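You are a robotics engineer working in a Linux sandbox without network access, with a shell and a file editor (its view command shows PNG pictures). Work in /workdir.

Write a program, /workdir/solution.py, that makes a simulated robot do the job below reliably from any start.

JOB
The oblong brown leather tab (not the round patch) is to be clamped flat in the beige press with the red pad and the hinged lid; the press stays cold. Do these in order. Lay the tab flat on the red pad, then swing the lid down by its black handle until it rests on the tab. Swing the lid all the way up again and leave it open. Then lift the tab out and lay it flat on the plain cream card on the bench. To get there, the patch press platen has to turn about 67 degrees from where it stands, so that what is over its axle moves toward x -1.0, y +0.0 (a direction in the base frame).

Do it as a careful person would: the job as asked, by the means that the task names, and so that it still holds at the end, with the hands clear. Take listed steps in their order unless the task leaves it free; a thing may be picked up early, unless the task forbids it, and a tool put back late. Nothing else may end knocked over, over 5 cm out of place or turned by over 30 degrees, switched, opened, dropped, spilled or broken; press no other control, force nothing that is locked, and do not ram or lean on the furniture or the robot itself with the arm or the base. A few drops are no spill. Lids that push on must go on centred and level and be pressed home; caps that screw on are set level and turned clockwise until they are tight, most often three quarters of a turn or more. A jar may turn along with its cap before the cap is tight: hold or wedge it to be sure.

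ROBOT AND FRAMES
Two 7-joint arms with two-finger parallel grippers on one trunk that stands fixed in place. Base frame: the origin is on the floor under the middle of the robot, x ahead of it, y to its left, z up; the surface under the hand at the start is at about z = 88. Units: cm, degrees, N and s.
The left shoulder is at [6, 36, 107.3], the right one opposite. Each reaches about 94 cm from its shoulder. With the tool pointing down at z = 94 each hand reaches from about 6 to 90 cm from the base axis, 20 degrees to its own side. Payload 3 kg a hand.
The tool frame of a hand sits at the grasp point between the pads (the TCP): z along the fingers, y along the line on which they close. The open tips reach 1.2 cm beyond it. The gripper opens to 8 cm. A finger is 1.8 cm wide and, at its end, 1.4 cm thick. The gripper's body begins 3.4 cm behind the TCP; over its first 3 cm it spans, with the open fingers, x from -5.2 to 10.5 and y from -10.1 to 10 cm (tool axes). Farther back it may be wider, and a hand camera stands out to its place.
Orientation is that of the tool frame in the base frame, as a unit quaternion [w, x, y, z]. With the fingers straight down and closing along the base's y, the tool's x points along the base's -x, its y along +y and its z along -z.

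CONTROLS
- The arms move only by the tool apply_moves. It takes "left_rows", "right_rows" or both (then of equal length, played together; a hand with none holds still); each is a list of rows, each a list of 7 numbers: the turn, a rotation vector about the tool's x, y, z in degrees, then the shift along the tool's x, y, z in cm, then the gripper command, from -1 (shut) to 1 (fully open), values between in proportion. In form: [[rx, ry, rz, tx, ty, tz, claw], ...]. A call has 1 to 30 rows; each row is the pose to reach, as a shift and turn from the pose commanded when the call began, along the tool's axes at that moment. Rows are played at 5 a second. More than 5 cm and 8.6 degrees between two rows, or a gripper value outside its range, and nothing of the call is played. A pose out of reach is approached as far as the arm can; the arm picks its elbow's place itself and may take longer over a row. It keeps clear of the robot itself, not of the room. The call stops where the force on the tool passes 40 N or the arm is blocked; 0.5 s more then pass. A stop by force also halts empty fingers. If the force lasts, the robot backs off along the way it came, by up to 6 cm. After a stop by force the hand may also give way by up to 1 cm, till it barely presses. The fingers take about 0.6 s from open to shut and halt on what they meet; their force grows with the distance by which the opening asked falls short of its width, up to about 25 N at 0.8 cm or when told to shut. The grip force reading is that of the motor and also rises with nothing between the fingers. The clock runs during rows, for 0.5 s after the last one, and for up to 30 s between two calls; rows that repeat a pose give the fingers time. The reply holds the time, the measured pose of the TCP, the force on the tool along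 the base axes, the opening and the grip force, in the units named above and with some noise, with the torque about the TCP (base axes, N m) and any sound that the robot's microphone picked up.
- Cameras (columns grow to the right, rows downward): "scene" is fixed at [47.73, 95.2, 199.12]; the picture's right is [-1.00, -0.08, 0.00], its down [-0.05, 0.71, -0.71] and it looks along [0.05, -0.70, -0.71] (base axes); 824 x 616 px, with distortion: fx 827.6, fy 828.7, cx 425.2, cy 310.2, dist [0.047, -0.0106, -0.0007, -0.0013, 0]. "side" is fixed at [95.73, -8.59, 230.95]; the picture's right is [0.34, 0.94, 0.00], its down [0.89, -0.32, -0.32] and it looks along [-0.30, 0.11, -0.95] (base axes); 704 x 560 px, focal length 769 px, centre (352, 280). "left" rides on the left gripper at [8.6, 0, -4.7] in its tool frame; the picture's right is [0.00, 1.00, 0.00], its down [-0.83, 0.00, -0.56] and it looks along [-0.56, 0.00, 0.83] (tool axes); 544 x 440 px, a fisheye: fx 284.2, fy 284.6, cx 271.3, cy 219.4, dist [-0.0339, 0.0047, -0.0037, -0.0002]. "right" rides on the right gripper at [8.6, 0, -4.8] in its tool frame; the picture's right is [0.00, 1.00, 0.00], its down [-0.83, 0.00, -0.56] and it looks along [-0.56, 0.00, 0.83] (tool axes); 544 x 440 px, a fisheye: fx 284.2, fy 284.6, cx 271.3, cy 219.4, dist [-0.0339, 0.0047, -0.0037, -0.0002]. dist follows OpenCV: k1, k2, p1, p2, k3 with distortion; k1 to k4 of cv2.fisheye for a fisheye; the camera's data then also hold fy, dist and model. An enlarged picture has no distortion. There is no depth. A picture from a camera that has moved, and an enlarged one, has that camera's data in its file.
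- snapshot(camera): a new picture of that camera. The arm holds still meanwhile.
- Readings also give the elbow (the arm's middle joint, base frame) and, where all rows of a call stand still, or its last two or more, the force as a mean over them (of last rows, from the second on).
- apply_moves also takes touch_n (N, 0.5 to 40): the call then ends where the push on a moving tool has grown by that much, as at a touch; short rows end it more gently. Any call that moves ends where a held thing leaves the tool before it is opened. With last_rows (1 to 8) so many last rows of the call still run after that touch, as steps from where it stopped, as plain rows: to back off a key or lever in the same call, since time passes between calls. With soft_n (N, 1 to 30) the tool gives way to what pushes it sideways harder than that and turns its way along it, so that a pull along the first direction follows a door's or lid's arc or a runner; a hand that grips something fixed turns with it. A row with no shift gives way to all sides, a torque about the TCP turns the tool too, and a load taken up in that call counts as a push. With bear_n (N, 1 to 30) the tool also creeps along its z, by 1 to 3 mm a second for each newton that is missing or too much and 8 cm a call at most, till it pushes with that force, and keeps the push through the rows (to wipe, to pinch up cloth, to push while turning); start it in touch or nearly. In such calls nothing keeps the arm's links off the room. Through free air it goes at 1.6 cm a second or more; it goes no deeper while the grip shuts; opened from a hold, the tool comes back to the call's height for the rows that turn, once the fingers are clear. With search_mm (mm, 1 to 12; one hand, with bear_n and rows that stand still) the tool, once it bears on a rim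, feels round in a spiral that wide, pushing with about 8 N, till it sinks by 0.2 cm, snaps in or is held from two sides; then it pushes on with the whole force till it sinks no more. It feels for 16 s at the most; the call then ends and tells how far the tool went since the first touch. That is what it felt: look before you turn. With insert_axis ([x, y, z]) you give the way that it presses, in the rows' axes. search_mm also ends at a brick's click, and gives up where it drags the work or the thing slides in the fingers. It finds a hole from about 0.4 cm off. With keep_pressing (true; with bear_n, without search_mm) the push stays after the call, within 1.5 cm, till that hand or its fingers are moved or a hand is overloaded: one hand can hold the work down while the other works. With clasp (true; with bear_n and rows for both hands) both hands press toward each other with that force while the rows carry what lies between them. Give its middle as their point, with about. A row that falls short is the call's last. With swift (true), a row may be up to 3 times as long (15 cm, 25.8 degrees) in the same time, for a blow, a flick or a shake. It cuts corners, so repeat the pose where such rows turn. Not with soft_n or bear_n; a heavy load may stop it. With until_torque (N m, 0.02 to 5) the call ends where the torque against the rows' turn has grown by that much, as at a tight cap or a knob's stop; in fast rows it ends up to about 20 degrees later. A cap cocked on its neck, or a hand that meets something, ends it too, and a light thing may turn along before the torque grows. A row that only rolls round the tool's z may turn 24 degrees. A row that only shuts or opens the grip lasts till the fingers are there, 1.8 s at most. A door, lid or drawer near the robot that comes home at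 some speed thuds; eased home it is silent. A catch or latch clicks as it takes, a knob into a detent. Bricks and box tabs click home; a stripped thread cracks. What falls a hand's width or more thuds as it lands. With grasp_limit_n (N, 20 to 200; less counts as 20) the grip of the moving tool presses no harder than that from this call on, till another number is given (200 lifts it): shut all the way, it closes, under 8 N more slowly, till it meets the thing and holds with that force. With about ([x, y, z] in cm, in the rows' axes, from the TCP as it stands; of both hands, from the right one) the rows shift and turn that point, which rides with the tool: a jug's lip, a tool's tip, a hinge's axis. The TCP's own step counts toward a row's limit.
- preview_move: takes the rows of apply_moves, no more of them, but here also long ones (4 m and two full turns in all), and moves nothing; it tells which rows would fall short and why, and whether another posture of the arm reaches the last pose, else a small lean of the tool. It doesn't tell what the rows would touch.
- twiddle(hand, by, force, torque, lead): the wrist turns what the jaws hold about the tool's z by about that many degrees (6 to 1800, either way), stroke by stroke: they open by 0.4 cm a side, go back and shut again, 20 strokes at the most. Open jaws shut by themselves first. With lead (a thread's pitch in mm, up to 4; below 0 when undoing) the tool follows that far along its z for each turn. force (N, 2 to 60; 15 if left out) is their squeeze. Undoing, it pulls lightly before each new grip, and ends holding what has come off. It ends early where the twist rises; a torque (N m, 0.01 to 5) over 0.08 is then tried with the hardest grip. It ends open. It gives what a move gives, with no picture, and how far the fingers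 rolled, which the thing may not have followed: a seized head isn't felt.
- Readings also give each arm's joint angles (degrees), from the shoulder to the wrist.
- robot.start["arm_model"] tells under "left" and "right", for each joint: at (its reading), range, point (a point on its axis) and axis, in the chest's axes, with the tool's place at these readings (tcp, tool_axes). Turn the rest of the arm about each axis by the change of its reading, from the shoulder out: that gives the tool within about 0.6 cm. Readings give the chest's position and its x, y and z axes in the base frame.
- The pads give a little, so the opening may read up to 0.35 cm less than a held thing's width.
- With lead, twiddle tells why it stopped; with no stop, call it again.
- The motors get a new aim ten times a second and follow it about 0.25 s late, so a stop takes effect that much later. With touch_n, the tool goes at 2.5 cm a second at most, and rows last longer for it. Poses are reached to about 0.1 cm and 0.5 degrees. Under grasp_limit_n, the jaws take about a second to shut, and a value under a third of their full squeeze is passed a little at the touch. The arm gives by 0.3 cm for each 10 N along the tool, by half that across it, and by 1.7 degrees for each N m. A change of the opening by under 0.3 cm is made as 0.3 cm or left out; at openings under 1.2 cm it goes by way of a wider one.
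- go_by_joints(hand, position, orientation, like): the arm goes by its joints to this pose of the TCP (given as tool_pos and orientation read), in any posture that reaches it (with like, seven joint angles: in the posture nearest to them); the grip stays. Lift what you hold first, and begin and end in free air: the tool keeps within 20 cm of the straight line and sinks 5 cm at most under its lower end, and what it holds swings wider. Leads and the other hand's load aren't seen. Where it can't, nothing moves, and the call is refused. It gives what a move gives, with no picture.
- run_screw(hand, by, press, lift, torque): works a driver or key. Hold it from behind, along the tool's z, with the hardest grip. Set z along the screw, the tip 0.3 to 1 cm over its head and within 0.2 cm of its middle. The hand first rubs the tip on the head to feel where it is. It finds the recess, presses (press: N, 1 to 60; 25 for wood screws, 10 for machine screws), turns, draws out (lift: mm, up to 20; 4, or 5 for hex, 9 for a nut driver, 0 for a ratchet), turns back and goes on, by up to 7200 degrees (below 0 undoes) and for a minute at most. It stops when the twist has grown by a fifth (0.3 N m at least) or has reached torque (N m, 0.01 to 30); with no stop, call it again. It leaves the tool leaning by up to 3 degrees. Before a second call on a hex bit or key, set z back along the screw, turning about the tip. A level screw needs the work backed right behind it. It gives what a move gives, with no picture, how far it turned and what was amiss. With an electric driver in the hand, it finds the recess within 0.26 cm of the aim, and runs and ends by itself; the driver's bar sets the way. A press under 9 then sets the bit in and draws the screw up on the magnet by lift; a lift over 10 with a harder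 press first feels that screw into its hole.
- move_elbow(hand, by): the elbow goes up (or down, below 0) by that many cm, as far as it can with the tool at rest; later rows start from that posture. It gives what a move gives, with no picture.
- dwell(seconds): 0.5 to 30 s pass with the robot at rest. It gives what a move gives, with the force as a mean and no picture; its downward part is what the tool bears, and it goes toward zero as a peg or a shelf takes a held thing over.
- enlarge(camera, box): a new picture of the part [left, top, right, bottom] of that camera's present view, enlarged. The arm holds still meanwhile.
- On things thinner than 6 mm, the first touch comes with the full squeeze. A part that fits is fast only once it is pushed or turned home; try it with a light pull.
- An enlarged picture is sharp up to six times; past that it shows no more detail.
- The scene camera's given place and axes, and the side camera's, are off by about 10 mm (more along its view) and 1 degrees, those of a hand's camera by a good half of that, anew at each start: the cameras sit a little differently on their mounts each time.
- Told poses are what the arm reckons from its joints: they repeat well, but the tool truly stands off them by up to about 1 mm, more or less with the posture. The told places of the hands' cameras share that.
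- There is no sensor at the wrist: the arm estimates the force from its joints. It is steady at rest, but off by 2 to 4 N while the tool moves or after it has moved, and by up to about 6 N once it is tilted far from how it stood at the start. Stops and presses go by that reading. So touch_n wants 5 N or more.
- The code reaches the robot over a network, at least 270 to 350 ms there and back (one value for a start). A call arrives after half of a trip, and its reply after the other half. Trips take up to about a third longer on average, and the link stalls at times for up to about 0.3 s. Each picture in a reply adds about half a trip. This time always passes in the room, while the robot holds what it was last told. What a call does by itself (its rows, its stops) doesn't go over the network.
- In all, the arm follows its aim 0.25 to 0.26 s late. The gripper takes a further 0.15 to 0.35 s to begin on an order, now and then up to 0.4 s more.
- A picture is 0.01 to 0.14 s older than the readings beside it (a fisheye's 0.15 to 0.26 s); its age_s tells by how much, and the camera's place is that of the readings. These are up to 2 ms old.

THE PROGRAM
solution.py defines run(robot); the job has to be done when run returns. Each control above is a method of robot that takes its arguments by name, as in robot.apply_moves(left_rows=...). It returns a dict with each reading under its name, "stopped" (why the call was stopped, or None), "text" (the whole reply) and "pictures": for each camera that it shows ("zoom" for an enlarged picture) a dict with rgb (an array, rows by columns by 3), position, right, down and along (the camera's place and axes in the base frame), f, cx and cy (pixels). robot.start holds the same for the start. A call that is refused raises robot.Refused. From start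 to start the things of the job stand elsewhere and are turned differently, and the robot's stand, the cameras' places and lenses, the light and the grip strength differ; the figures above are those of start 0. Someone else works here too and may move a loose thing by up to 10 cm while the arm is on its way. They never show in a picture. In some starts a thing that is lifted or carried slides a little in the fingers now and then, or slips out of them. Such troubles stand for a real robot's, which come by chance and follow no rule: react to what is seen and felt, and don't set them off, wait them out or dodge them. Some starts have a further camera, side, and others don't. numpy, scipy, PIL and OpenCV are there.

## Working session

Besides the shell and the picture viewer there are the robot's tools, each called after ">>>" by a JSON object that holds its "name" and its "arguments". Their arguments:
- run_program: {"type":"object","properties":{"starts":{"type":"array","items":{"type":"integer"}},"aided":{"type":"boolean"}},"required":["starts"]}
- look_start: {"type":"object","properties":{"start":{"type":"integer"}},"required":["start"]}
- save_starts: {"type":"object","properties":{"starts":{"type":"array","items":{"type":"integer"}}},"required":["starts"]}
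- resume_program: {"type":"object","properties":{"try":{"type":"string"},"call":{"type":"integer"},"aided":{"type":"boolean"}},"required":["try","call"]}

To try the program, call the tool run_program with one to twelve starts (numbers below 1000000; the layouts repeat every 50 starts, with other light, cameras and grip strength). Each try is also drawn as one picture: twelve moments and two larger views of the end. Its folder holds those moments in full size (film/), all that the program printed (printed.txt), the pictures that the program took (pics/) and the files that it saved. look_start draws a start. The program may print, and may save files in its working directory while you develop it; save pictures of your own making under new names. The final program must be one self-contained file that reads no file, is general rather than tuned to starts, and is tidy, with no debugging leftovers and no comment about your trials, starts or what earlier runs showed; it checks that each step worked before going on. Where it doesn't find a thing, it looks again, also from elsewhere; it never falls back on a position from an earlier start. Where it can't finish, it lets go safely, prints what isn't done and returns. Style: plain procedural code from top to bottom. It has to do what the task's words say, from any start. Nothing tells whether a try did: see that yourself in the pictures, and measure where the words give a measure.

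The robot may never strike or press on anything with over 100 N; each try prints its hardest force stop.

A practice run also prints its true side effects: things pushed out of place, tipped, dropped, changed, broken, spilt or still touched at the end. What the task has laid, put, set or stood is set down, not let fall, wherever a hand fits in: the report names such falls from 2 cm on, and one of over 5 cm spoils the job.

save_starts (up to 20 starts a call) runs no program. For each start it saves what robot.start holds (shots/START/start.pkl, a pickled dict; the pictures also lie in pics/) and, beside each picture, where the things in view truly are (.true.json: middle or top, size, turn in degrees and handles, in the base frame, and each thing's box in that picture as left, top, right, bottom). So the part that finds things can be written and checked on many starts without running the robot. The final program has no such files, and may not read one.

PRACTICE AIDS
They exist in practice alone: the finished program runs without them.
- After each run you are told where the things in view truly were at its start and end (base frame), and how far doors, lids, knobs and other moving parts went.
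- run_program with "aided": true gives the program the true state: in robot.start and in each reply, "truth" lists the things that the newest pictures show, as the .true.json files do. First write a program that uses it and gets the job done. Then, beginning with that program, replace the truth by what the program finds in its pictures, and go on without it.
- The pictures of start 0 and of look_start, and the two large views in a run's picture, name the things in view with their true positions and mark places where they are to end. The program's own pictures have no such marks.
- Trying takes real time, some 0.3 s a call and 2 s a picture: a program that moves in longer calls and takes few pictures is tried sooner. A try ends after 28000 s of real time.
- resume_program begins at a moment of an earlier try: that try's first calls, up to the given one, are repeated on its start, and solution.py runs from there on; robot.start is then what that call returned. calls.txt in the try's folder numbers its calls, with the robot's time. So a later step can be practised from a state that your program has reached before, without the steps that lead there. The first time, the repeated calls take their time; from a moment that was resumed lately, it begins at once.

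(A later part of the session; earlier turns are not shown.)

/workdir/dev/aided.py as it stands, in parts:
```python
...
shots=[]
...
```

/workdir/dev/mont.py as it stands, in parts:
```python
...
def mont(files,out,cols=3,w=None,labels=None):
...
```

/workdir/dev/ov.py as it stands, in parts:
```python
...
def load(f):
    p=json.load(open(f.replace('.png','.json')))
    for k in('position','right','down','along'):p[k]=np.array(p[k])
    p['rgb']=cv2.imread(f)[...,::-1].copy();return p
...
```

```bash
cd /workdir && ls && ls dev runs && cat dev/lib.py dev/ov.py dev/mont.py && cat dev/aided.py
```

```text
dev
pics
runs
shots
solution.py
start0
dev:
aided.py
geo.py
ik.py
lib.py
mont.py
ov.py

runs:
004_start12
005_start12
006_start3
007_start0
008_start0
009_start1
009_start2
009_start5
009_start6
010_start1
010_start2
010_start5
011_start1
011_start11
011_start12
011_start13
011_start2
011_start3
011_start4
011_start5
011_start6
011_start7
011_start8
011_start9
import numpy as np, cv2, time
from scipy.spatial.transform import Rotation as Rot
def quat2R(q): return Rot.from_quat([q[1],q[2],q[3],q[0]]).as_matrix()
def R2quat(R):
    q=Rot.from_matrix(R).as_quat(); return [float(q[3]),float(q[0]),float(q[1]),float(q[2])]
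def project(pic,P):
    P=np.asarray(P,float); d=P-np.asarray(pic['position'])
    x=d@np.asarray(pic['right']);y=d@np.asarray(pic['down']);z=d@np.asarray(pic['along'])
    k=pic.get('dist'); fy=pic.get('fy',pic['f'])
    if pic.get('model')=='fisheye':
        r=np.hypot(x,y)+1e-9; t=np.arctan2(r,z); t2=t*t
        td=t*(1+t2*(k[0]+t2*(k[1]+t2*(k[2]+t2*k[3])))); u=x/r*td; v=y/r*td
    else:
        u=x/z;v=y/z
        if k is not None:
            r2=u*u+v*v; s=1+r2*(k[0]+r2*(k[1]+r2*k[4]))
            u,v=u*s+2*k[2]*u*v+k[3]*(r2+2*u*u), v*s+k[2]*(r2+2*v*v)+2*k[3]*u*v
    return np.stack([pic['f']*u+pic['cx'],fy*v+pic['cy']],-1)
def zoom(robot,cam,pic,P,half):
    c=project(pic,P); h=half*pic['f']/np.linalg.norm(np.asarray(P)-pic['position'])
    H,W=pic['rgb'].shape[:2]
    box=[int(max(0,c[0]-h)),int(max(0,c[1]-h)),int(min(W,c[0]+h)),int(min(H,c[1]+h))]
    return robot.enlarge(camera=cam,box=box)
def toolR(yaw,tilt,lean=0,roll=0):
    R0=np.diag([-1.,1,-1])
    return Rot.from_euler('z',yaw,degrees=True).as_matrix()@Rot.from_euler('y',-tilt,degrees=True).as_matrix()@R0@Rot.from_euler('z',roll,degrees=True).as_matrix()
def move(robot,last,hand,p,R,claw=1,**kw):
    p0=np.array(last[hand+'_tool_pos']);R0=quat2R(last[hand+'_orientation'])
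    rv=Rot.from_matrix(R0.T@R).as_rotvec(degrees=True); d=R0.T@(np.array(p)-p0)
    n=int(max(1,np.ceil(np.linalg.norm(d)/3.5),np.ceil(np.linalg.norm(rv)/7)))
    rows=[list(map(float,[*(rv*k/n),*(d*k/n),claw])) for k in range(1,n+1)]
    return robot.apply_moves(**{hand+'_rows':rows},**kw)
def thing(r,name):
    tr=r['truth']
    if isinstance(tr,dict): tr=tr['things']
    for t in tr:
        if t['name']==name: return t
import sys,json,cv2,numpy as np
sys.path.insert(0,'dev')
from lib import *
def load(f):
    p=json.load(open(f.replace('.png','.json')))
    for k in('position','right','down','along'):p[k]=np.array(p[k])
    p['rgb']=cv2.imread(f)[...,::-1].copy();return p
def plane(pic,o,a,b,ra,rb,s=40,grid=True):
    A,B=np.meshgrid(np.arange(ra[0],ra[1],1/s),np.arange(rb[0],rb[1],1/s))
    uv=project(pic,np.asarray(o)+A[...,None]*np.asarray(a)+B[...,None]*np.asarray(b)).astype(np.float32)
    im=cv2.remap(pic['rgb'][...,::-1].copy(),uv[...,0],uv[...,1],cv2.INTER_CUBIC)
    if grid:
        o=im.copy()
        for k in range(int(np.ceil(ra[0])),int(ra[1])+1):
            x=int((k-ra[0])*s);cv2.line(o,(x,0),(x,9999),(0,255,0) if k%5 else (255,0,0),1);cv2.putText(im,str(k),(x+1,12),0,.35,(0,255,255));cv2.putText(o,str(k),(x+1,12),0,.35,(0,255,255))
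        for k in range(int(np.ceil(rb[0])),int(rb[1])+1):
            y=int((k-rb[0])*s);cv2.line(o,(0,y),(9999,y),(0,255,0) if k%5 else (255,0,0),1);cv2.putText(im,str(k),(1,y-1),0,.35,(0,255,255));cv2.putText(o,str(k),(1,y-1),0,.35,(0,255,255))
        im=cv2.addWeighted(im,.6,o,.4,0)
    return im
import sys,cv2,numpy as np
def mont(files,out,cols=3,w=None,labels=None):
    ims=[cv2.imread(f) if isinstance(f,str) else f for f in files]
    w=w or ims[0].shape[1]
    ims=[cv2.resize(i,(w,int(i.shape[0]*w/i.shape[1])),interpolation=cv2.INTER_AREA if i.shape[1]>w else cv2.INTER_CUBIC) for i in ims]
    h=max(i.shape[0] for i in ims)
    rows=(len(ims)+cols-1)//cols
    M=np.zeros((rows*h,cols*w,3),np.uint8)
    for k,i in enumerate(ims):
        i=i.copy()
        t=labels[k] if labels else (files[k][-32:] if isinstance(files[k],str) else str(k))
        cv2.putText(i,t,(4,14),0,0.45,(0,255,255),1)
        M[k//cols*h:k//cols*h+i.shape[0],k%cols*w:k%cols*w+w]=i
    cv2.imwrite(out,M)
if __name__=='__main__':
    mont(sys.argv[4:],sys.argv[1],int(sys.argv[2]),int(sys.argv[3]))
import numpy as np, cv2, json
from scipy.spatial.transform import Rotation
DOWN=np.diag([-1.,1,-1])
SIDE={'left':1,'right':-1}
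now={}
TILT=27.
def spin(ax,a):return Rotation.from_euler(ax,a,degrees=True).as_matrix()
def facing(h,t=0,l=0):return spin('ZYX',[h,-t,l])@DOWN
def shoulder(hand):return np.array([6,36*SIDE[hand],107.3])
def azimuth(hand,p):
    d=np.asarray(p)-shoulder(hand);return np.degrees(np.arctan2(d[1],d[0]))
def pose(hand):
    w,x,y,z=now[hand+'_orientation']
    return np.array(now[hand+'_tool_pos']),Rotation.from_quat([x,y,z,w]).as_matrix()
def angles(R,near):
    h,t,l=Rotation.from_matrix(R@DOWN).as_euler('ZYX',degrees=True)
    return np.array([near+(h-near+180)%360-180,-t,l])
def need(hand,p,R):
    D=p-20.7*R[:,2]-shoulder(hand);a=D@R[:,2];b=np.sqrt(D@D-a*a);return np.hypot(a,b-8.8)
def T(name):
    for t in now['truth']:
        if name in t['name']:return t
def log(tag,h):
    tb=T('leather');pl=T('platen')
    print(tag,now['t'],now['stopped'],now[h+'_tool_pos'],'F',now[h+'_force'],'w',now[h+'_grip_width'],'q',now[h+'_joint angles'],'| lid',pl and pl['now'],'tab',tb and (tb['centre'],tb['yaw'],tb['tilt'],tb['foot_top_z']))
def play(robot,hand,path,width,**kw):
    for i in range(0,len(path),24):
        p0,R0=pose(hand)
        rows=[[*Rotation.from_matrix(R0.T@R).as_rotvec(degrees=True).tolist(),*(R0.T@(p-p0)).tolist(),width/4-1] for p,R in path[i:i+24]]
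        now.update(robot.apply_moves(**{hand+'_rows':rows},**kw))
        if now['stopped']:print('STOP',now['stopped']);return False
    return True
def move(robot,hand,p,R,width,step=3.,**kw):
    p=np.asarray(p,float);p0,R0=pose(hand)
    a0=angles(R0,azimuth(hand,p0)+SIDE[hand]*now[hand+'_joint angles'][6]);a1=angles(R,azimuth(hand,p)-45*SIDE[hand])
    n=int(np.ceil(max(np.linalg.norm(p-p0)/step,np.abs(a1-a0).sum()/7,1)))
    return play(robot,hand,[(p0+(p-p0)*k/n,facing(*(a0+(a1-a0)*k/n))) for k in range(1,n+1)],width,**kw)
def grip(robot,hand,width,**kw):
    return play(robot,hand,[pose(hand)]*2,width,**kw)
shots=[]
def snap(robot,cam,tag):
    r=robot.snapshot(camera=cam);now['truth']=r['truth']
    shots.append(dict(tag=tag,cam=cam,pic=r['pictures'][cam],truth=r['truth'],now={k:v for k,v in now.items() if k not in('pictures','truth')}))
def lidpt(u,y,w,a):
    a=np.radians(a);return np.array([11.5-u*np.cos(a)+w*np.sin(a),y,4.8+u*np.sin(a)+w*np.cos(a)])
def park(robot,hand):
    move(robot,hand,[42,40*SIDE[hand],132],facing(0),8)
def views(robot,hand,pad):
    s=SIDE[hand]
    for p,h,t,l in(((-19,2,24),45,5,22),((-16,4,22),-10,12,0),((-21,6,13),-15,33,0),((-18,8,23),-75,5,22)):
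        R=spin('y',-l)@facing(h*s,t)
        move(robot,hand,pad+np.array(p)*[1,s,1],R,8);log('view',hand);snap(robot,hand,'view')
def heading(p,yaw):
    az=azimuth('left',p);best=[]
    for h in(yaw,yaw+180):
        rel=(h-az+225)%360-225
        n=need('left',p,facing(h,TILT))
        best.append((abs(rel)/90+max(0,30-n)+max(0,n-70)+max(0,rel-100)+max(0,-190-rel),h))
    return min(best)[1]
def pick(robot,z,prefer=None):
    for hgt in(12,5):
        tb=T('leather');p=np.array([*tb['centre'][:2],z+1.4]);R=facing(heading(p,tb['yaw']),TILT)
        back=np.array([0,0,1.]) if z<90 else -R[:,2]
        move(robot,'left',p+hgt*back,R,8 if z<90 else 7);log('hover','left');snap(robot,'left','tab')
    move(robot,'left',p+[0,0,1],R,6.5,step=1.5);log('low','left')
    move(robot,'left',p-[0,0,.6],R,6.5,step=.1,touch_n=5);log('touch','left')
    print(now['text'][:200])
    now.update(robot.dwell(seconds=.6));log('dwell','left')
    q=pose('left')[0]
    move(robot,'left',q+[0,0,.15],R,6.5);log('up','left')
    grip(robot,'left',0);log('grip','left');snap(robot,'left','held')
    q=pose('left')[0]
    move(robot,'left',q+[0,0,3],R,0,step=1);log('lift','left');snap(robot,'left','held')
    return q[2]-z
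def place(robot,p,R):
    move(robot,'left',p+[0,0,.8],R,0,step=1);log('low','left')
    move(robot,'left',p-[0,0,.4],R,0,step=.1,touch_n=5);log('touch','left')
    grip(robot,'left',5.5);log('open','left')
    move(robot,'left',pose('left')[0]+[0,0,2],R,5.5,step=1);log('off','left')
def run(robot):
    now.update(robot.start)
    pad=np.array(T('pad')['top'])
    shots.extend(dict(tag='start',cam=c,pic=p,truth=now['truth']) for c,p in robot.start['pictures'].items())
    try:
        park(robot,'left');snap(robot,'left','park');views(robot,'right',pad);park(robot,'right');snap(robot,'right','park');views(robot,'left',pad)
        snap(robot,'scene','all')
        hold=pick(robot,88)
        p=pad+[-1.5,0,hold];R=facing(azimuth('left',p),TILT)
        move(robot,'left',[*pose('left')[0][:2],pad[2]+hold+3],pose('left')[1],0,step=2)
        move(robot,'left',p+[-18,6,3],R,0,step=2);log('front','left');snap(robot,'left','held')
        move(robot,'left',p+[0,0,3],R,0,step=2);log('over','left');snap(robot,'left','held')
        place(robot,p,R)
        move(robot,'left',p-12*R[:,2],R,8);snap(robot,'left','onpad')
        move(robot,'left',pad+[-14,8,18],facing(-25,15),8);snap(robot,'left','onpad')
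        move(robot,'left',pad+[-22,28,24],facing(-50,20),8);snap(robot,'left','lid');log('watch','left')
        def hp(a,phi):
            R=spin('y',-phi)@spin('x',psi)@DOWN@spin('z',90)
            return pad+lidpt(18.5,-1.5,3.0,a)-.5*R[:,2],R
        psi=0;phi0=28
        while need('right',*hp(70,phi0))>71.5:
            phi0+=.5;psi=min(15,psi+1)
        print('phi',phi0,psi)
        p,R=hp(69.6,phi0)
        move(robot,'right',p+[-14,-3,10],R,3.2);move(robot,'right',p-6*R[:,2],R,3.2);snap(robot,'right','bar');log('pre','right')
        move(robot,'right',p,R,3.2,step=.5,touch_n=8);log('at','right');snap(robot,'right','bar')
        grip(robot,'right',0);log('grip','right')
        f=lambda a:hp(a,phi0+(55-phi0)*(70-a)/67)
        for a0,a1 in((69,50),(50,30),(30,8)):
            play(robot,'right',[f(a) for a in np.linspace(a0,a1,9)[1:]],0);log('arc','right');snap(robot,'left','lid')
        play(robot,'right',[f(a) for a in np.linspace(8,-1,19)[1:]],0,touch_n=10);log('down','right')
        now.update(robot.dwell(seconds=1));log('dwell','right')
        grip(robot,'right',4);log('open','right')
        p,R=pose('right');move(robot,'right',p-8*R[:,2],R,4);now.update(robot.dwell(seconds=2));log('away','right');snap(robot,'left','lid');snap(robot,'right','bar')
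        a=T('platen')['now']
        move(robot,'right',*f(a),4,step=1);log('at','right');grip(robot,'right',0);log('grip','right')
        play(robot,'right',[f(a) for a in np.linspace(a,65,24)[1:]],0);log('arc','right')
        play(robot,'right',[f(a) for a in np.linspace(65,71,13)[1:]],0,touch_n=10);log('top','right')
        grip(robot,'right',3.2);log('open','right')
        p,R=pose('right');move(robot,'right',p-6*R[:,2],R,3.2,step=1);log('away','right');snap(robot,'right','bar')
        move(robot,'right',p+[-14,-3,10],R,3.2);park(robot,'right');snap(robot,'left','lid');log('parked','right')
        move(robot,'left',pad+[-14,8,18],facing(-25,15),8);snap(robot,'left','onpad')
        hold=pick(robot,pad[2])
        p,R=pose('left');move(robot,'left',p+[-20,7,0],R,0,step=2);snap(robot,'left','held');snap(robot,'scene','all')
        for hgt in(9,4):
            c=T('card');p=np.array([*c['centre'][:2],88.1+hold]);R=facing(heading(p,c['yaw']),TILT)
            move(robot,'left',p+[0,0,hgt],R,0,step=2);log('card','left');snap(robot,'left','card')
        place(robot,p,R)
        move(robot,'left',p+[0,0,14],R,8);snap(robot,'left','oncard')
        park(robot,'left');snap(robot,'left','end');log('end','left')
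    finally:
        import pickle;pickle.dump(shots,open('shots.pkl','wb'))
```

```bash
cd /workdir && cat dev/geo.py dev/ik.py && cat solution.py
```

```text
import numpy as np
from scipy.spatial.transform import Rotation as Rot
def boxpts(lo,hi,st=0.5):
    ax=[np.linspace(l,h,max(2,int(np.ceil((h-l)/st))+1)) for l,h in zip(lo,hi)]
    G=np.stack(np.meshgrid(*ax,indexing='ij'),-1).reshape(-1,3)
    m=((G<=np.array(lo)+1e-6)|(G>=np.array(hi)-1e-6)).any(1)
    return G[m]
def body():
    B=boxpts([-1,-10,-10.7],[1,10,-3.35],0.6); B[:,0]*=1.75+(-3.35-B[:,2])/7.35*1.0
    box=boxpts([-5.2,-1.7,-8.1],[-3,1.7,-4.4],.8)
    cam=boxpts([7.4,-1.4,-8.2],[10.8,1.4,-4.7],.8)
    stalk=np.linspace([2.7,0,-9.2],[8,0,-7],8)
    t=np.linspace(0,2*np.pi,24,endpoint=False)
    wr=np.array([[4.4*np.cos(a),4.4*np.sin(a),z] for a in t for z in np.arange(-27,-10.6,1.)])
    return np.vstack([B,box,cam,stalk,wr])
def fingers(w):
    P=[]
    for z,yi,yo,hx in[(1.2,0,1.35,.7),(.8,0,1.35,.9),(0,0,1.35,.9),(-.5,0,1.35,.9),(-1.1,.9,1.7,.95),(-1.7,1.3,2.1,1),(-2.2,1,2.4,1),(-2.8,1,2.4,1.05),(-3.3,1,2.4,1.05)]:
        for x in(-hx,0,hx):
            for y in(yi,yo):
                for s in(-1,1):P.append([x,s*(w/2+y),z])
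    return np.array(P)
def sdbox(P,lo,hi,r=0):
    lo=np.array(lo)+r;hi=np.array(hi)-r
    q=np.maximum(lo-P,P-hi)
    return np.linalg.norm(np.maximum(q,0),axis=-1)+np.minimum(q.max(-1),0)-r
def tolid(P,a):  # P relative to pad top centre
    a=np.radians(a);d=P-np.array([11.5,0,4.8])
    return np.stack([-d[...,0]*np.cos(a)+d[...,2]*np.sin(a),d[...,1],d[...,0]*np.sin(a)+d[...,2]*np.cos(a)],-1)
def fromlid(u,y,w,a):
    a=np.radians(a);return np.array([11.5-u*np.cos(a)+w*np.sin(a),y,4.8+u*np.sin(a)+w*np.cos(a)])
def sdlid(P,a):
    Q=tolid(P,a)
    return np.minimum(sdbox(Q,[3.5,-9,-3.7],[19.5,9,-1.8],.4),sdbox(Q,[3.7,-8.8,-4.8],[19.3,8.8,-3.7]))
def sdseg(P,a,b):
    a=np.array(a,float);d=np.array(b)-a;t=np.clip((P-a)@d/(d@d),0,1)
    return np.linalg.norm(P-a-t[...,None]*d,axis=-1)
def sdhandle(P,a):
    Q=tolid(P,a)
    return np.minimum.reduce([sdseg(Q,[16.5,s*5,-1.8],[18.5,s*5,3]) for s in(-1,1)]+[sdseg(Q,[18.5,-5,3],[18.5,5,3])])-.85
def sdbase(P):
    return np.minimum.reduce([sdbox(P,[-14,-11.5,-5.2],[14.5,11.5,-.7]),sdbox(P,[-8,-9,-1],[8,9,0]),sdbox(P,[-12.8,-7.3,-1],[-10.2,-4.7,1.6]),P[...,2]+5.2])
def need(p,z,sh):
    D=p-20.7*z-sh;a=D@z;b=np.sqrt(D@D-a*a);return np.hypot(a,b-8.8)
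import numpy as np,pickle
from scipy.spatial.transform import Rotation
from scipy.optimize import least_squares
M=pickle.load(open('/workdir/shots/0/start.pkl','rb'))['arm_model']
def fk(hand,q):
    m=M[hand];R=np.eye(3);t=np.zeros(3)
    Rs=Rotation.from_rotvec(np.array(m['axis'])*(np.array(q)-m['at'])[:,None],degrees=True).as_matrix()
    for Ri,c in zip(Rs,np.array(m['point'])):
        t=t+R@(c-Ri@c);R=R@Ri
    return R@m['tcp']+t+[0,0,107.3],R@np.array(m['tool_axes']).T
def ik(hand,p,R,q0,w3=.01):
    lo,hi=np.array(M[hand]['range']).T
    def f(q):
        pp,RR=fk(hand,q)
        return np.r_[pp-p,Rotation.from_matrix(RR.T@R).as_rotvec(degrees=True)*.3,w3*q[2],w3*.3*q[4]]
    s=least_squares(f,np.clip(q0,lo+1,hi-1),bounds=(lo,hi),xtol=1e-5,ftol=1e-5)
    return s.x,np.linalg.norm(s.fun[:6])
import numpy as np, cv2, json
from scipy.spatial.transform import Rotation
DOWN=np.diag([-1.,1,-1])
SIDE={'left':1,'right':-1}
now={}
TILT=27.
def spin(ax,a):return Rotation.from_euler(ax,a,degrees=True).as_matrix()
def facing(h,t=0,l=0):return spin('ZYX',[h,-t,l])@DOWN
def shoulder(hand):return np.array([6,36*SIDE[hand],107.3])
def azimuth(hand,p):
    d=np.asarray(p)-shoulder(hand);return np.degrees(np.arctan2(d[1],d[0]))
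def pose(hand):
    w,x,y,z=now[hand+'_orientation']
    return np.array(now[hand+'_tool_pos']),Rotation.from_quat([x,y,z,w]).as_matrix()
def angles(R,near):
    h,t,l=Rotation.from_matrix(R@DOWN).as_euler('ZYX',degrees=True)
    return np.array([near+(h-near+180)%360-180,-t,l])
def need(hand,p,R):
    D=p-20.7*R[:,2]-shoulder(hand);a=D@R[:,2];b=np.sqrt(D@D-a*a);return np.hypot(a,b-8.8)
def T(name):
    for t in now['truth']:
        if name in t['name']:return t
def log(tag,h):
    return
    tb=T('leather');pl=T('platen')
    print(tag,now['t'],now['stopped'],now[h+'_tool_pos'],'F',now[h+'_force'],'w',now[h+'_grip_width'],'q',now[h+'_joint angles'],'| lid',pl and pl['now'],'tab',tb and (tb['centre'],tb['yaw'],tb['tilt'],tb['foot_top_z']))
def play(robot,hand,path,width,**kw):
    for i in range(0,len(path),24):
        p0,R0=pose(hand)
        rows=[[*Rotation.from_matrix(R0.T@R).as_rotvec(degrees=True).tolist(),*(R0.T@(p-p0)).tolist(),width/4-1] for p,R in path[i:i+24]]
        now.update(robot.apply_moves(**{hand+'_rows':rows},**kw))
        if now['stopped']:pass;return False
    return True
def move(robot,hand,p,R,width,step=3.,**kw):
    p=np.asarray(p,float);p0,R0=pose(hand)
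    a0=angles(R0,azimuth(hand,p0)+SIDE[hand]*now[hand+'_joint angles'][6]);a1=angles(R,azimuth(hand,p)-45*SIDE[hand])
    n=int(np.ceil(max(np.linalg.norm(p-p0)/step,np.abs(a1-a0).sum()/7,1)))
    return play(robot,hand,[(p0+(p-p0)*k/n,facing(*(a0+(a1-a0)*k/n))) for k in range(1,n+1)],width,**kw)
def grip(robot,hand,width,**kw):
    return play(robot,hand,[pose(hand)]*2,width,**kw)
shots=[]
def snap(robot,cam,tag):
    r=robot.snapshot(camera=cam);now['truth']=r['truth']
    shots.append(dict(tag=tag,cam=cam,pic=r['pictures'][cam],truth=r['truth'],now={k:v for k,v in now.items() if k not in('pictures','truth')}))
def lidpt(u,y,w,a):
    a=np.radians(a);return np.array([11.5-u*np.cos(a)+w*np.sin(a),y,4.8+u*np.sin(a)+w*np.cos(a)])
def park(robot,hand):
    move(robot,hand,[42,40*SIDE[hand],132],facing(0),8)
def views(robot,hand,pad):
    s=SIDE[hand]
    for p,h,t,l in(((-19,2,24),45,5,22),((-16,4,22),-10,12,0),((-21,6,13),-15,33,0),((-18,8,23),-75,5,22)):
        R=spin('y',-l)@facing(h*s,t)
        move(robot,hand,pad+np.array(p)*[1,s,1],R,8);log('view',hand);snap(robot,hand,'view')
def heading(p,yaw):
    az=azimuth('left',p);best=[]
    for h in(yaw,yaw+180):
        rel=(h-az+225)%360-225
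        n=need('left',p,facing(h,TILT))
        best.append((abs(rel)/90+max(0,30-n)+max(0,n-70)+max(0,rel-100)+max(0,-190-rel),h))
    return min(best)[1]
def pick(robot,z,prefer=None):
    for hgt in(12,5):
        tb=T('leather');p=np.array([*tb['centre'][:2],z+1.4]);R=facing(heading(p,tb['yaw']),TILT)
        back=np.array([0,0,1.]) if z<90 else -R[:,2]
        move(robot,'left',p+hgt*back,R,8 if z<90 else 7);log('hover','left');snap(robot,'left','tab')
    move(robot,'left',p+[0,0,1],R,6.5,step=1.5);log('low','left')
    move(robot,'left',p-[0,0,.6],R,6.5,step=.1,touch_n=5);log('touch','left')
    print(now['text'][:200])
    now.update(robot.dwell(seconds=.6));log('dwell','left')
    q=pose('left')[0]
    move(robot,'left',q+[0,0,.15],R,6.5);log('up','left')
    grip(robot,'left',0);log('grip','left');snap(robot,'left','held')
    q=pose('left')[0]
    move(robot,'left',q+[0,0,3],R,0,step=1);log('lift','left');snap(robot,'left','held')
    return q[2]-z
def place(robot,p,R):
    move(robot,'left',p+[0,0,.8],R,0,step=1);log('low','left')
    move(robot,'left',p-[0,0,.4],R,0,step=.1,touch_n=5);log('touch','left')
    grip(robot,'left',5.5);log('open','left')
    move(robot,'left',pose('left')[0]+[0,0,2],R,5.5,step=1);log('off','left')

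def stereo(robot,c,tag):
    for dy in(7,-5):
        R=facing(azimuth('left',c)*.5-(dy*1.5),8)
        move(robot,'left',c+[-8,dy,14],R,8);snap(robot,'left',tag)
def run(robot):
    now.update(robot.start)
    pad=np.array(T('pad')['top'])
    shots.extend(dict(tag='start',cam=c,pic=p,truth=now['truth']) for c,p in robot.start['pictures'].items())
    key={46.5:-20,46.0:-18,44.9:-17,55.3:-16,43.9:-15,50.7:-14.3,42.7:-13,51.6:-11,47.8:-9,45.5:-6,59.0:-1.5,44.4:-16.5}[T('leather')['centre'][0]]
    try:
        park(robot,'left');snap(robot,'left','park');views(robot,'right',pad);park(robot,'right');views(robot,'left',pad)
        stereo(robot,np.array(T('card')['centre']),'card')
        for k in range(4):
            stereo(robot,np.array(T('leather')['centre']),'tab')
            tb=T('leather');p=np.array([*tb['centre'][:2],89.4]);az=azimuth('left',p);R=facing(az+(tb['yaw']-az+150)%180-150,27)
            move(robot,'left',p+[0,0,8],R,6.5);snap(robot,'left','hover');tb=T('leather');p=np.array([*tb['centre'][:2],89.4]);R=facing(az+(tb['yaw']-az+150)%180-150,27)
            move(robot,'left',p+[0,0,4],R,6.5);move(robot,'left',p+[0,0,.4],R,6.5)
            move(robot,'left',p-[0,0,.6],R,6.5,step=.05,touch_n=5);print(now['left_tool_pos'][2],end=' ')
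            grip(robot,'left',0)
            R2=facing(-10,27);q=np.array([pad[0]+key,pad[1]+2,pad[2]+2.9])
            if move(robot,'left',pose('left')[0]+[0,0,2],R,0) and move(robot,'left',[pad[0]-26,pad[1]+4,92],R2,0) and move(robot,'left',[pad[0]-21,q[1],q[2]],R2,0) and move(robot,'left',q,R2,0) and now['left_grip_width']>3:break
            print('lost',end=' ')
            move(robot,'left',pose('left')[0]+[0,0,8],pose('left')[1],0)
            if T('leather')['centre'][0]>pad[0]-20:break
        grip(robot,'left',5)
        move(robot,'left',pose('left')[0]+[-3,0,8],R2,8)
        stereo(robot,np.array(T('leather')['centre']),'fallen');tb=T('leather')
        print('drop',key,np.round(tb['centre']-pad,1),tb)
    finally:
        import pickle;pickle.dump(shots,open('shots.pkl','wb'))
```

```bash
cd /workdir && cat > dev/show.py <<'E'
import sys,pickle,cv2
sys.path.insert(0,'dev')
from mont import mont
d=sys.argv[1];S=pickle.load(open(d+'/shots.pkl','rb'))
tags=sys.argv[4:] 
L=[(i,s) for i,s in enumerate(S) if not tags or s['tag'] in tags]
mont([s['pic']['rgb'][...,::-1].copy() for i,s in L],'pics/m.png',int(sys.argv[2]),int(sys.argv[3]),[f"{i} {s['tag']} {s['cam']}" for i,s in L])
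E
python3 dev/show.py runs/011_start1 4 480
```

```text
(no output)
```

View /workdir/pics/m.png

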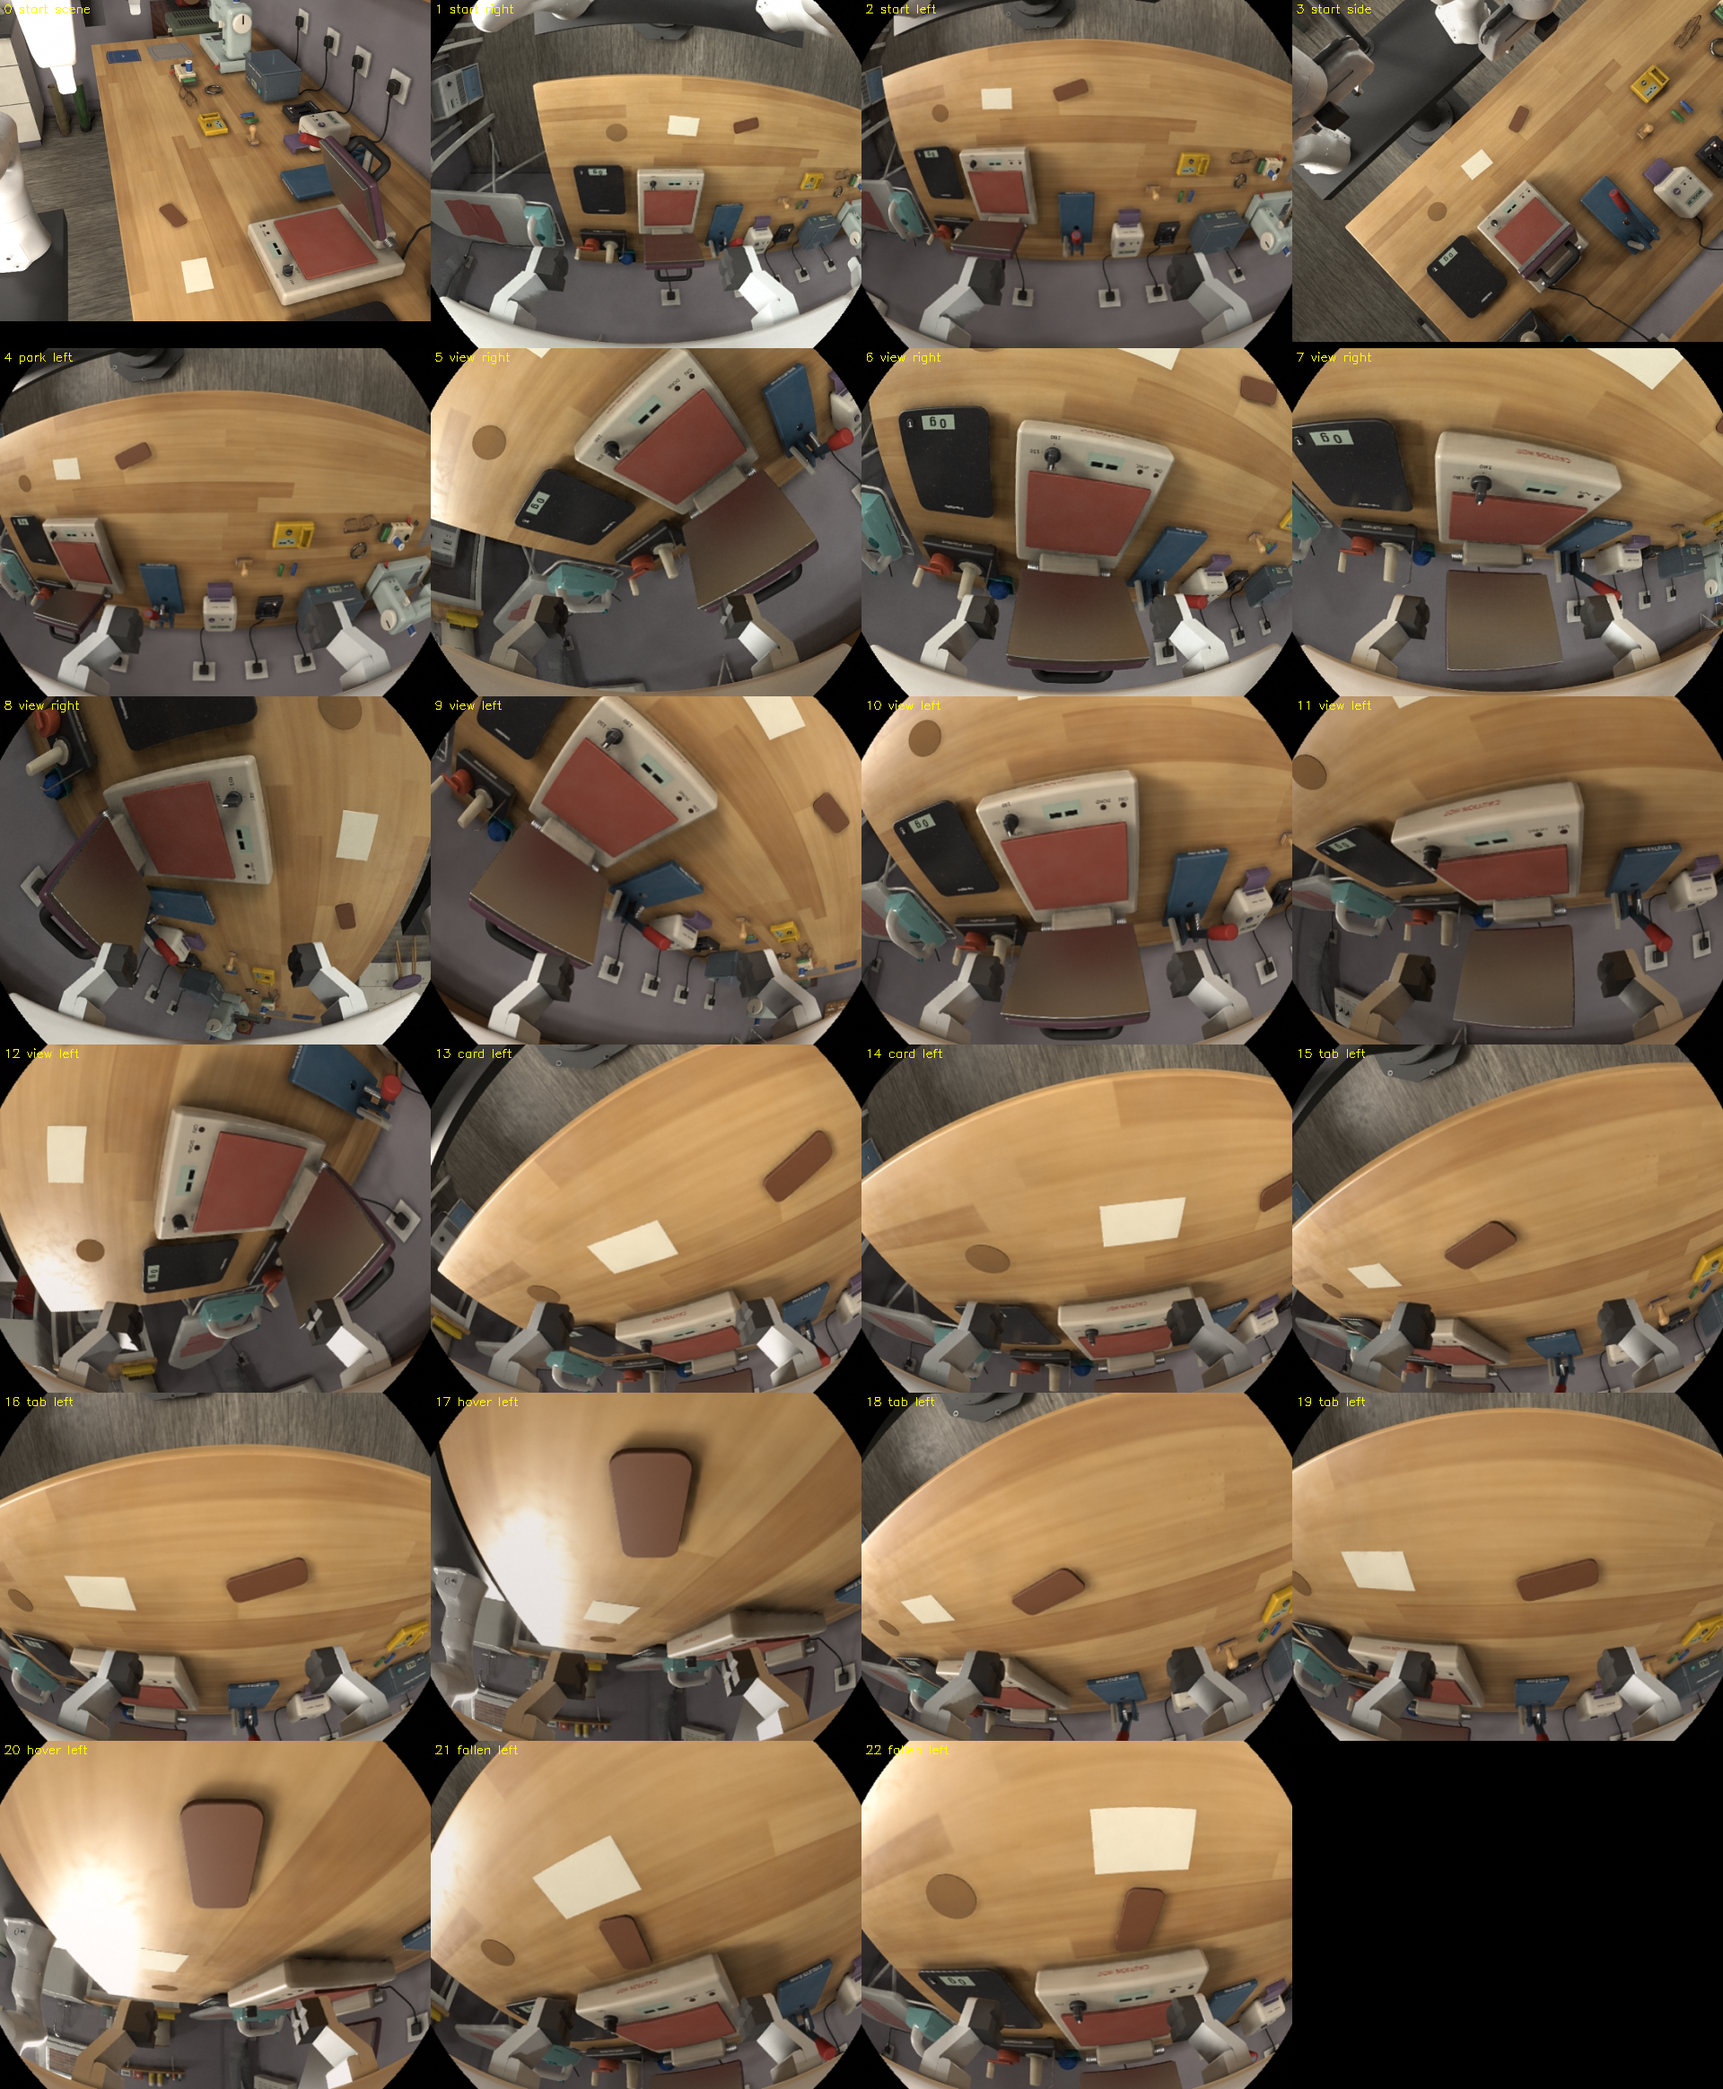

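```bash
cd /workdir && python3 dev/show.py runs/007_start0 5 400 held onpad lid bar card oncard end
```

```text
(no output)
```

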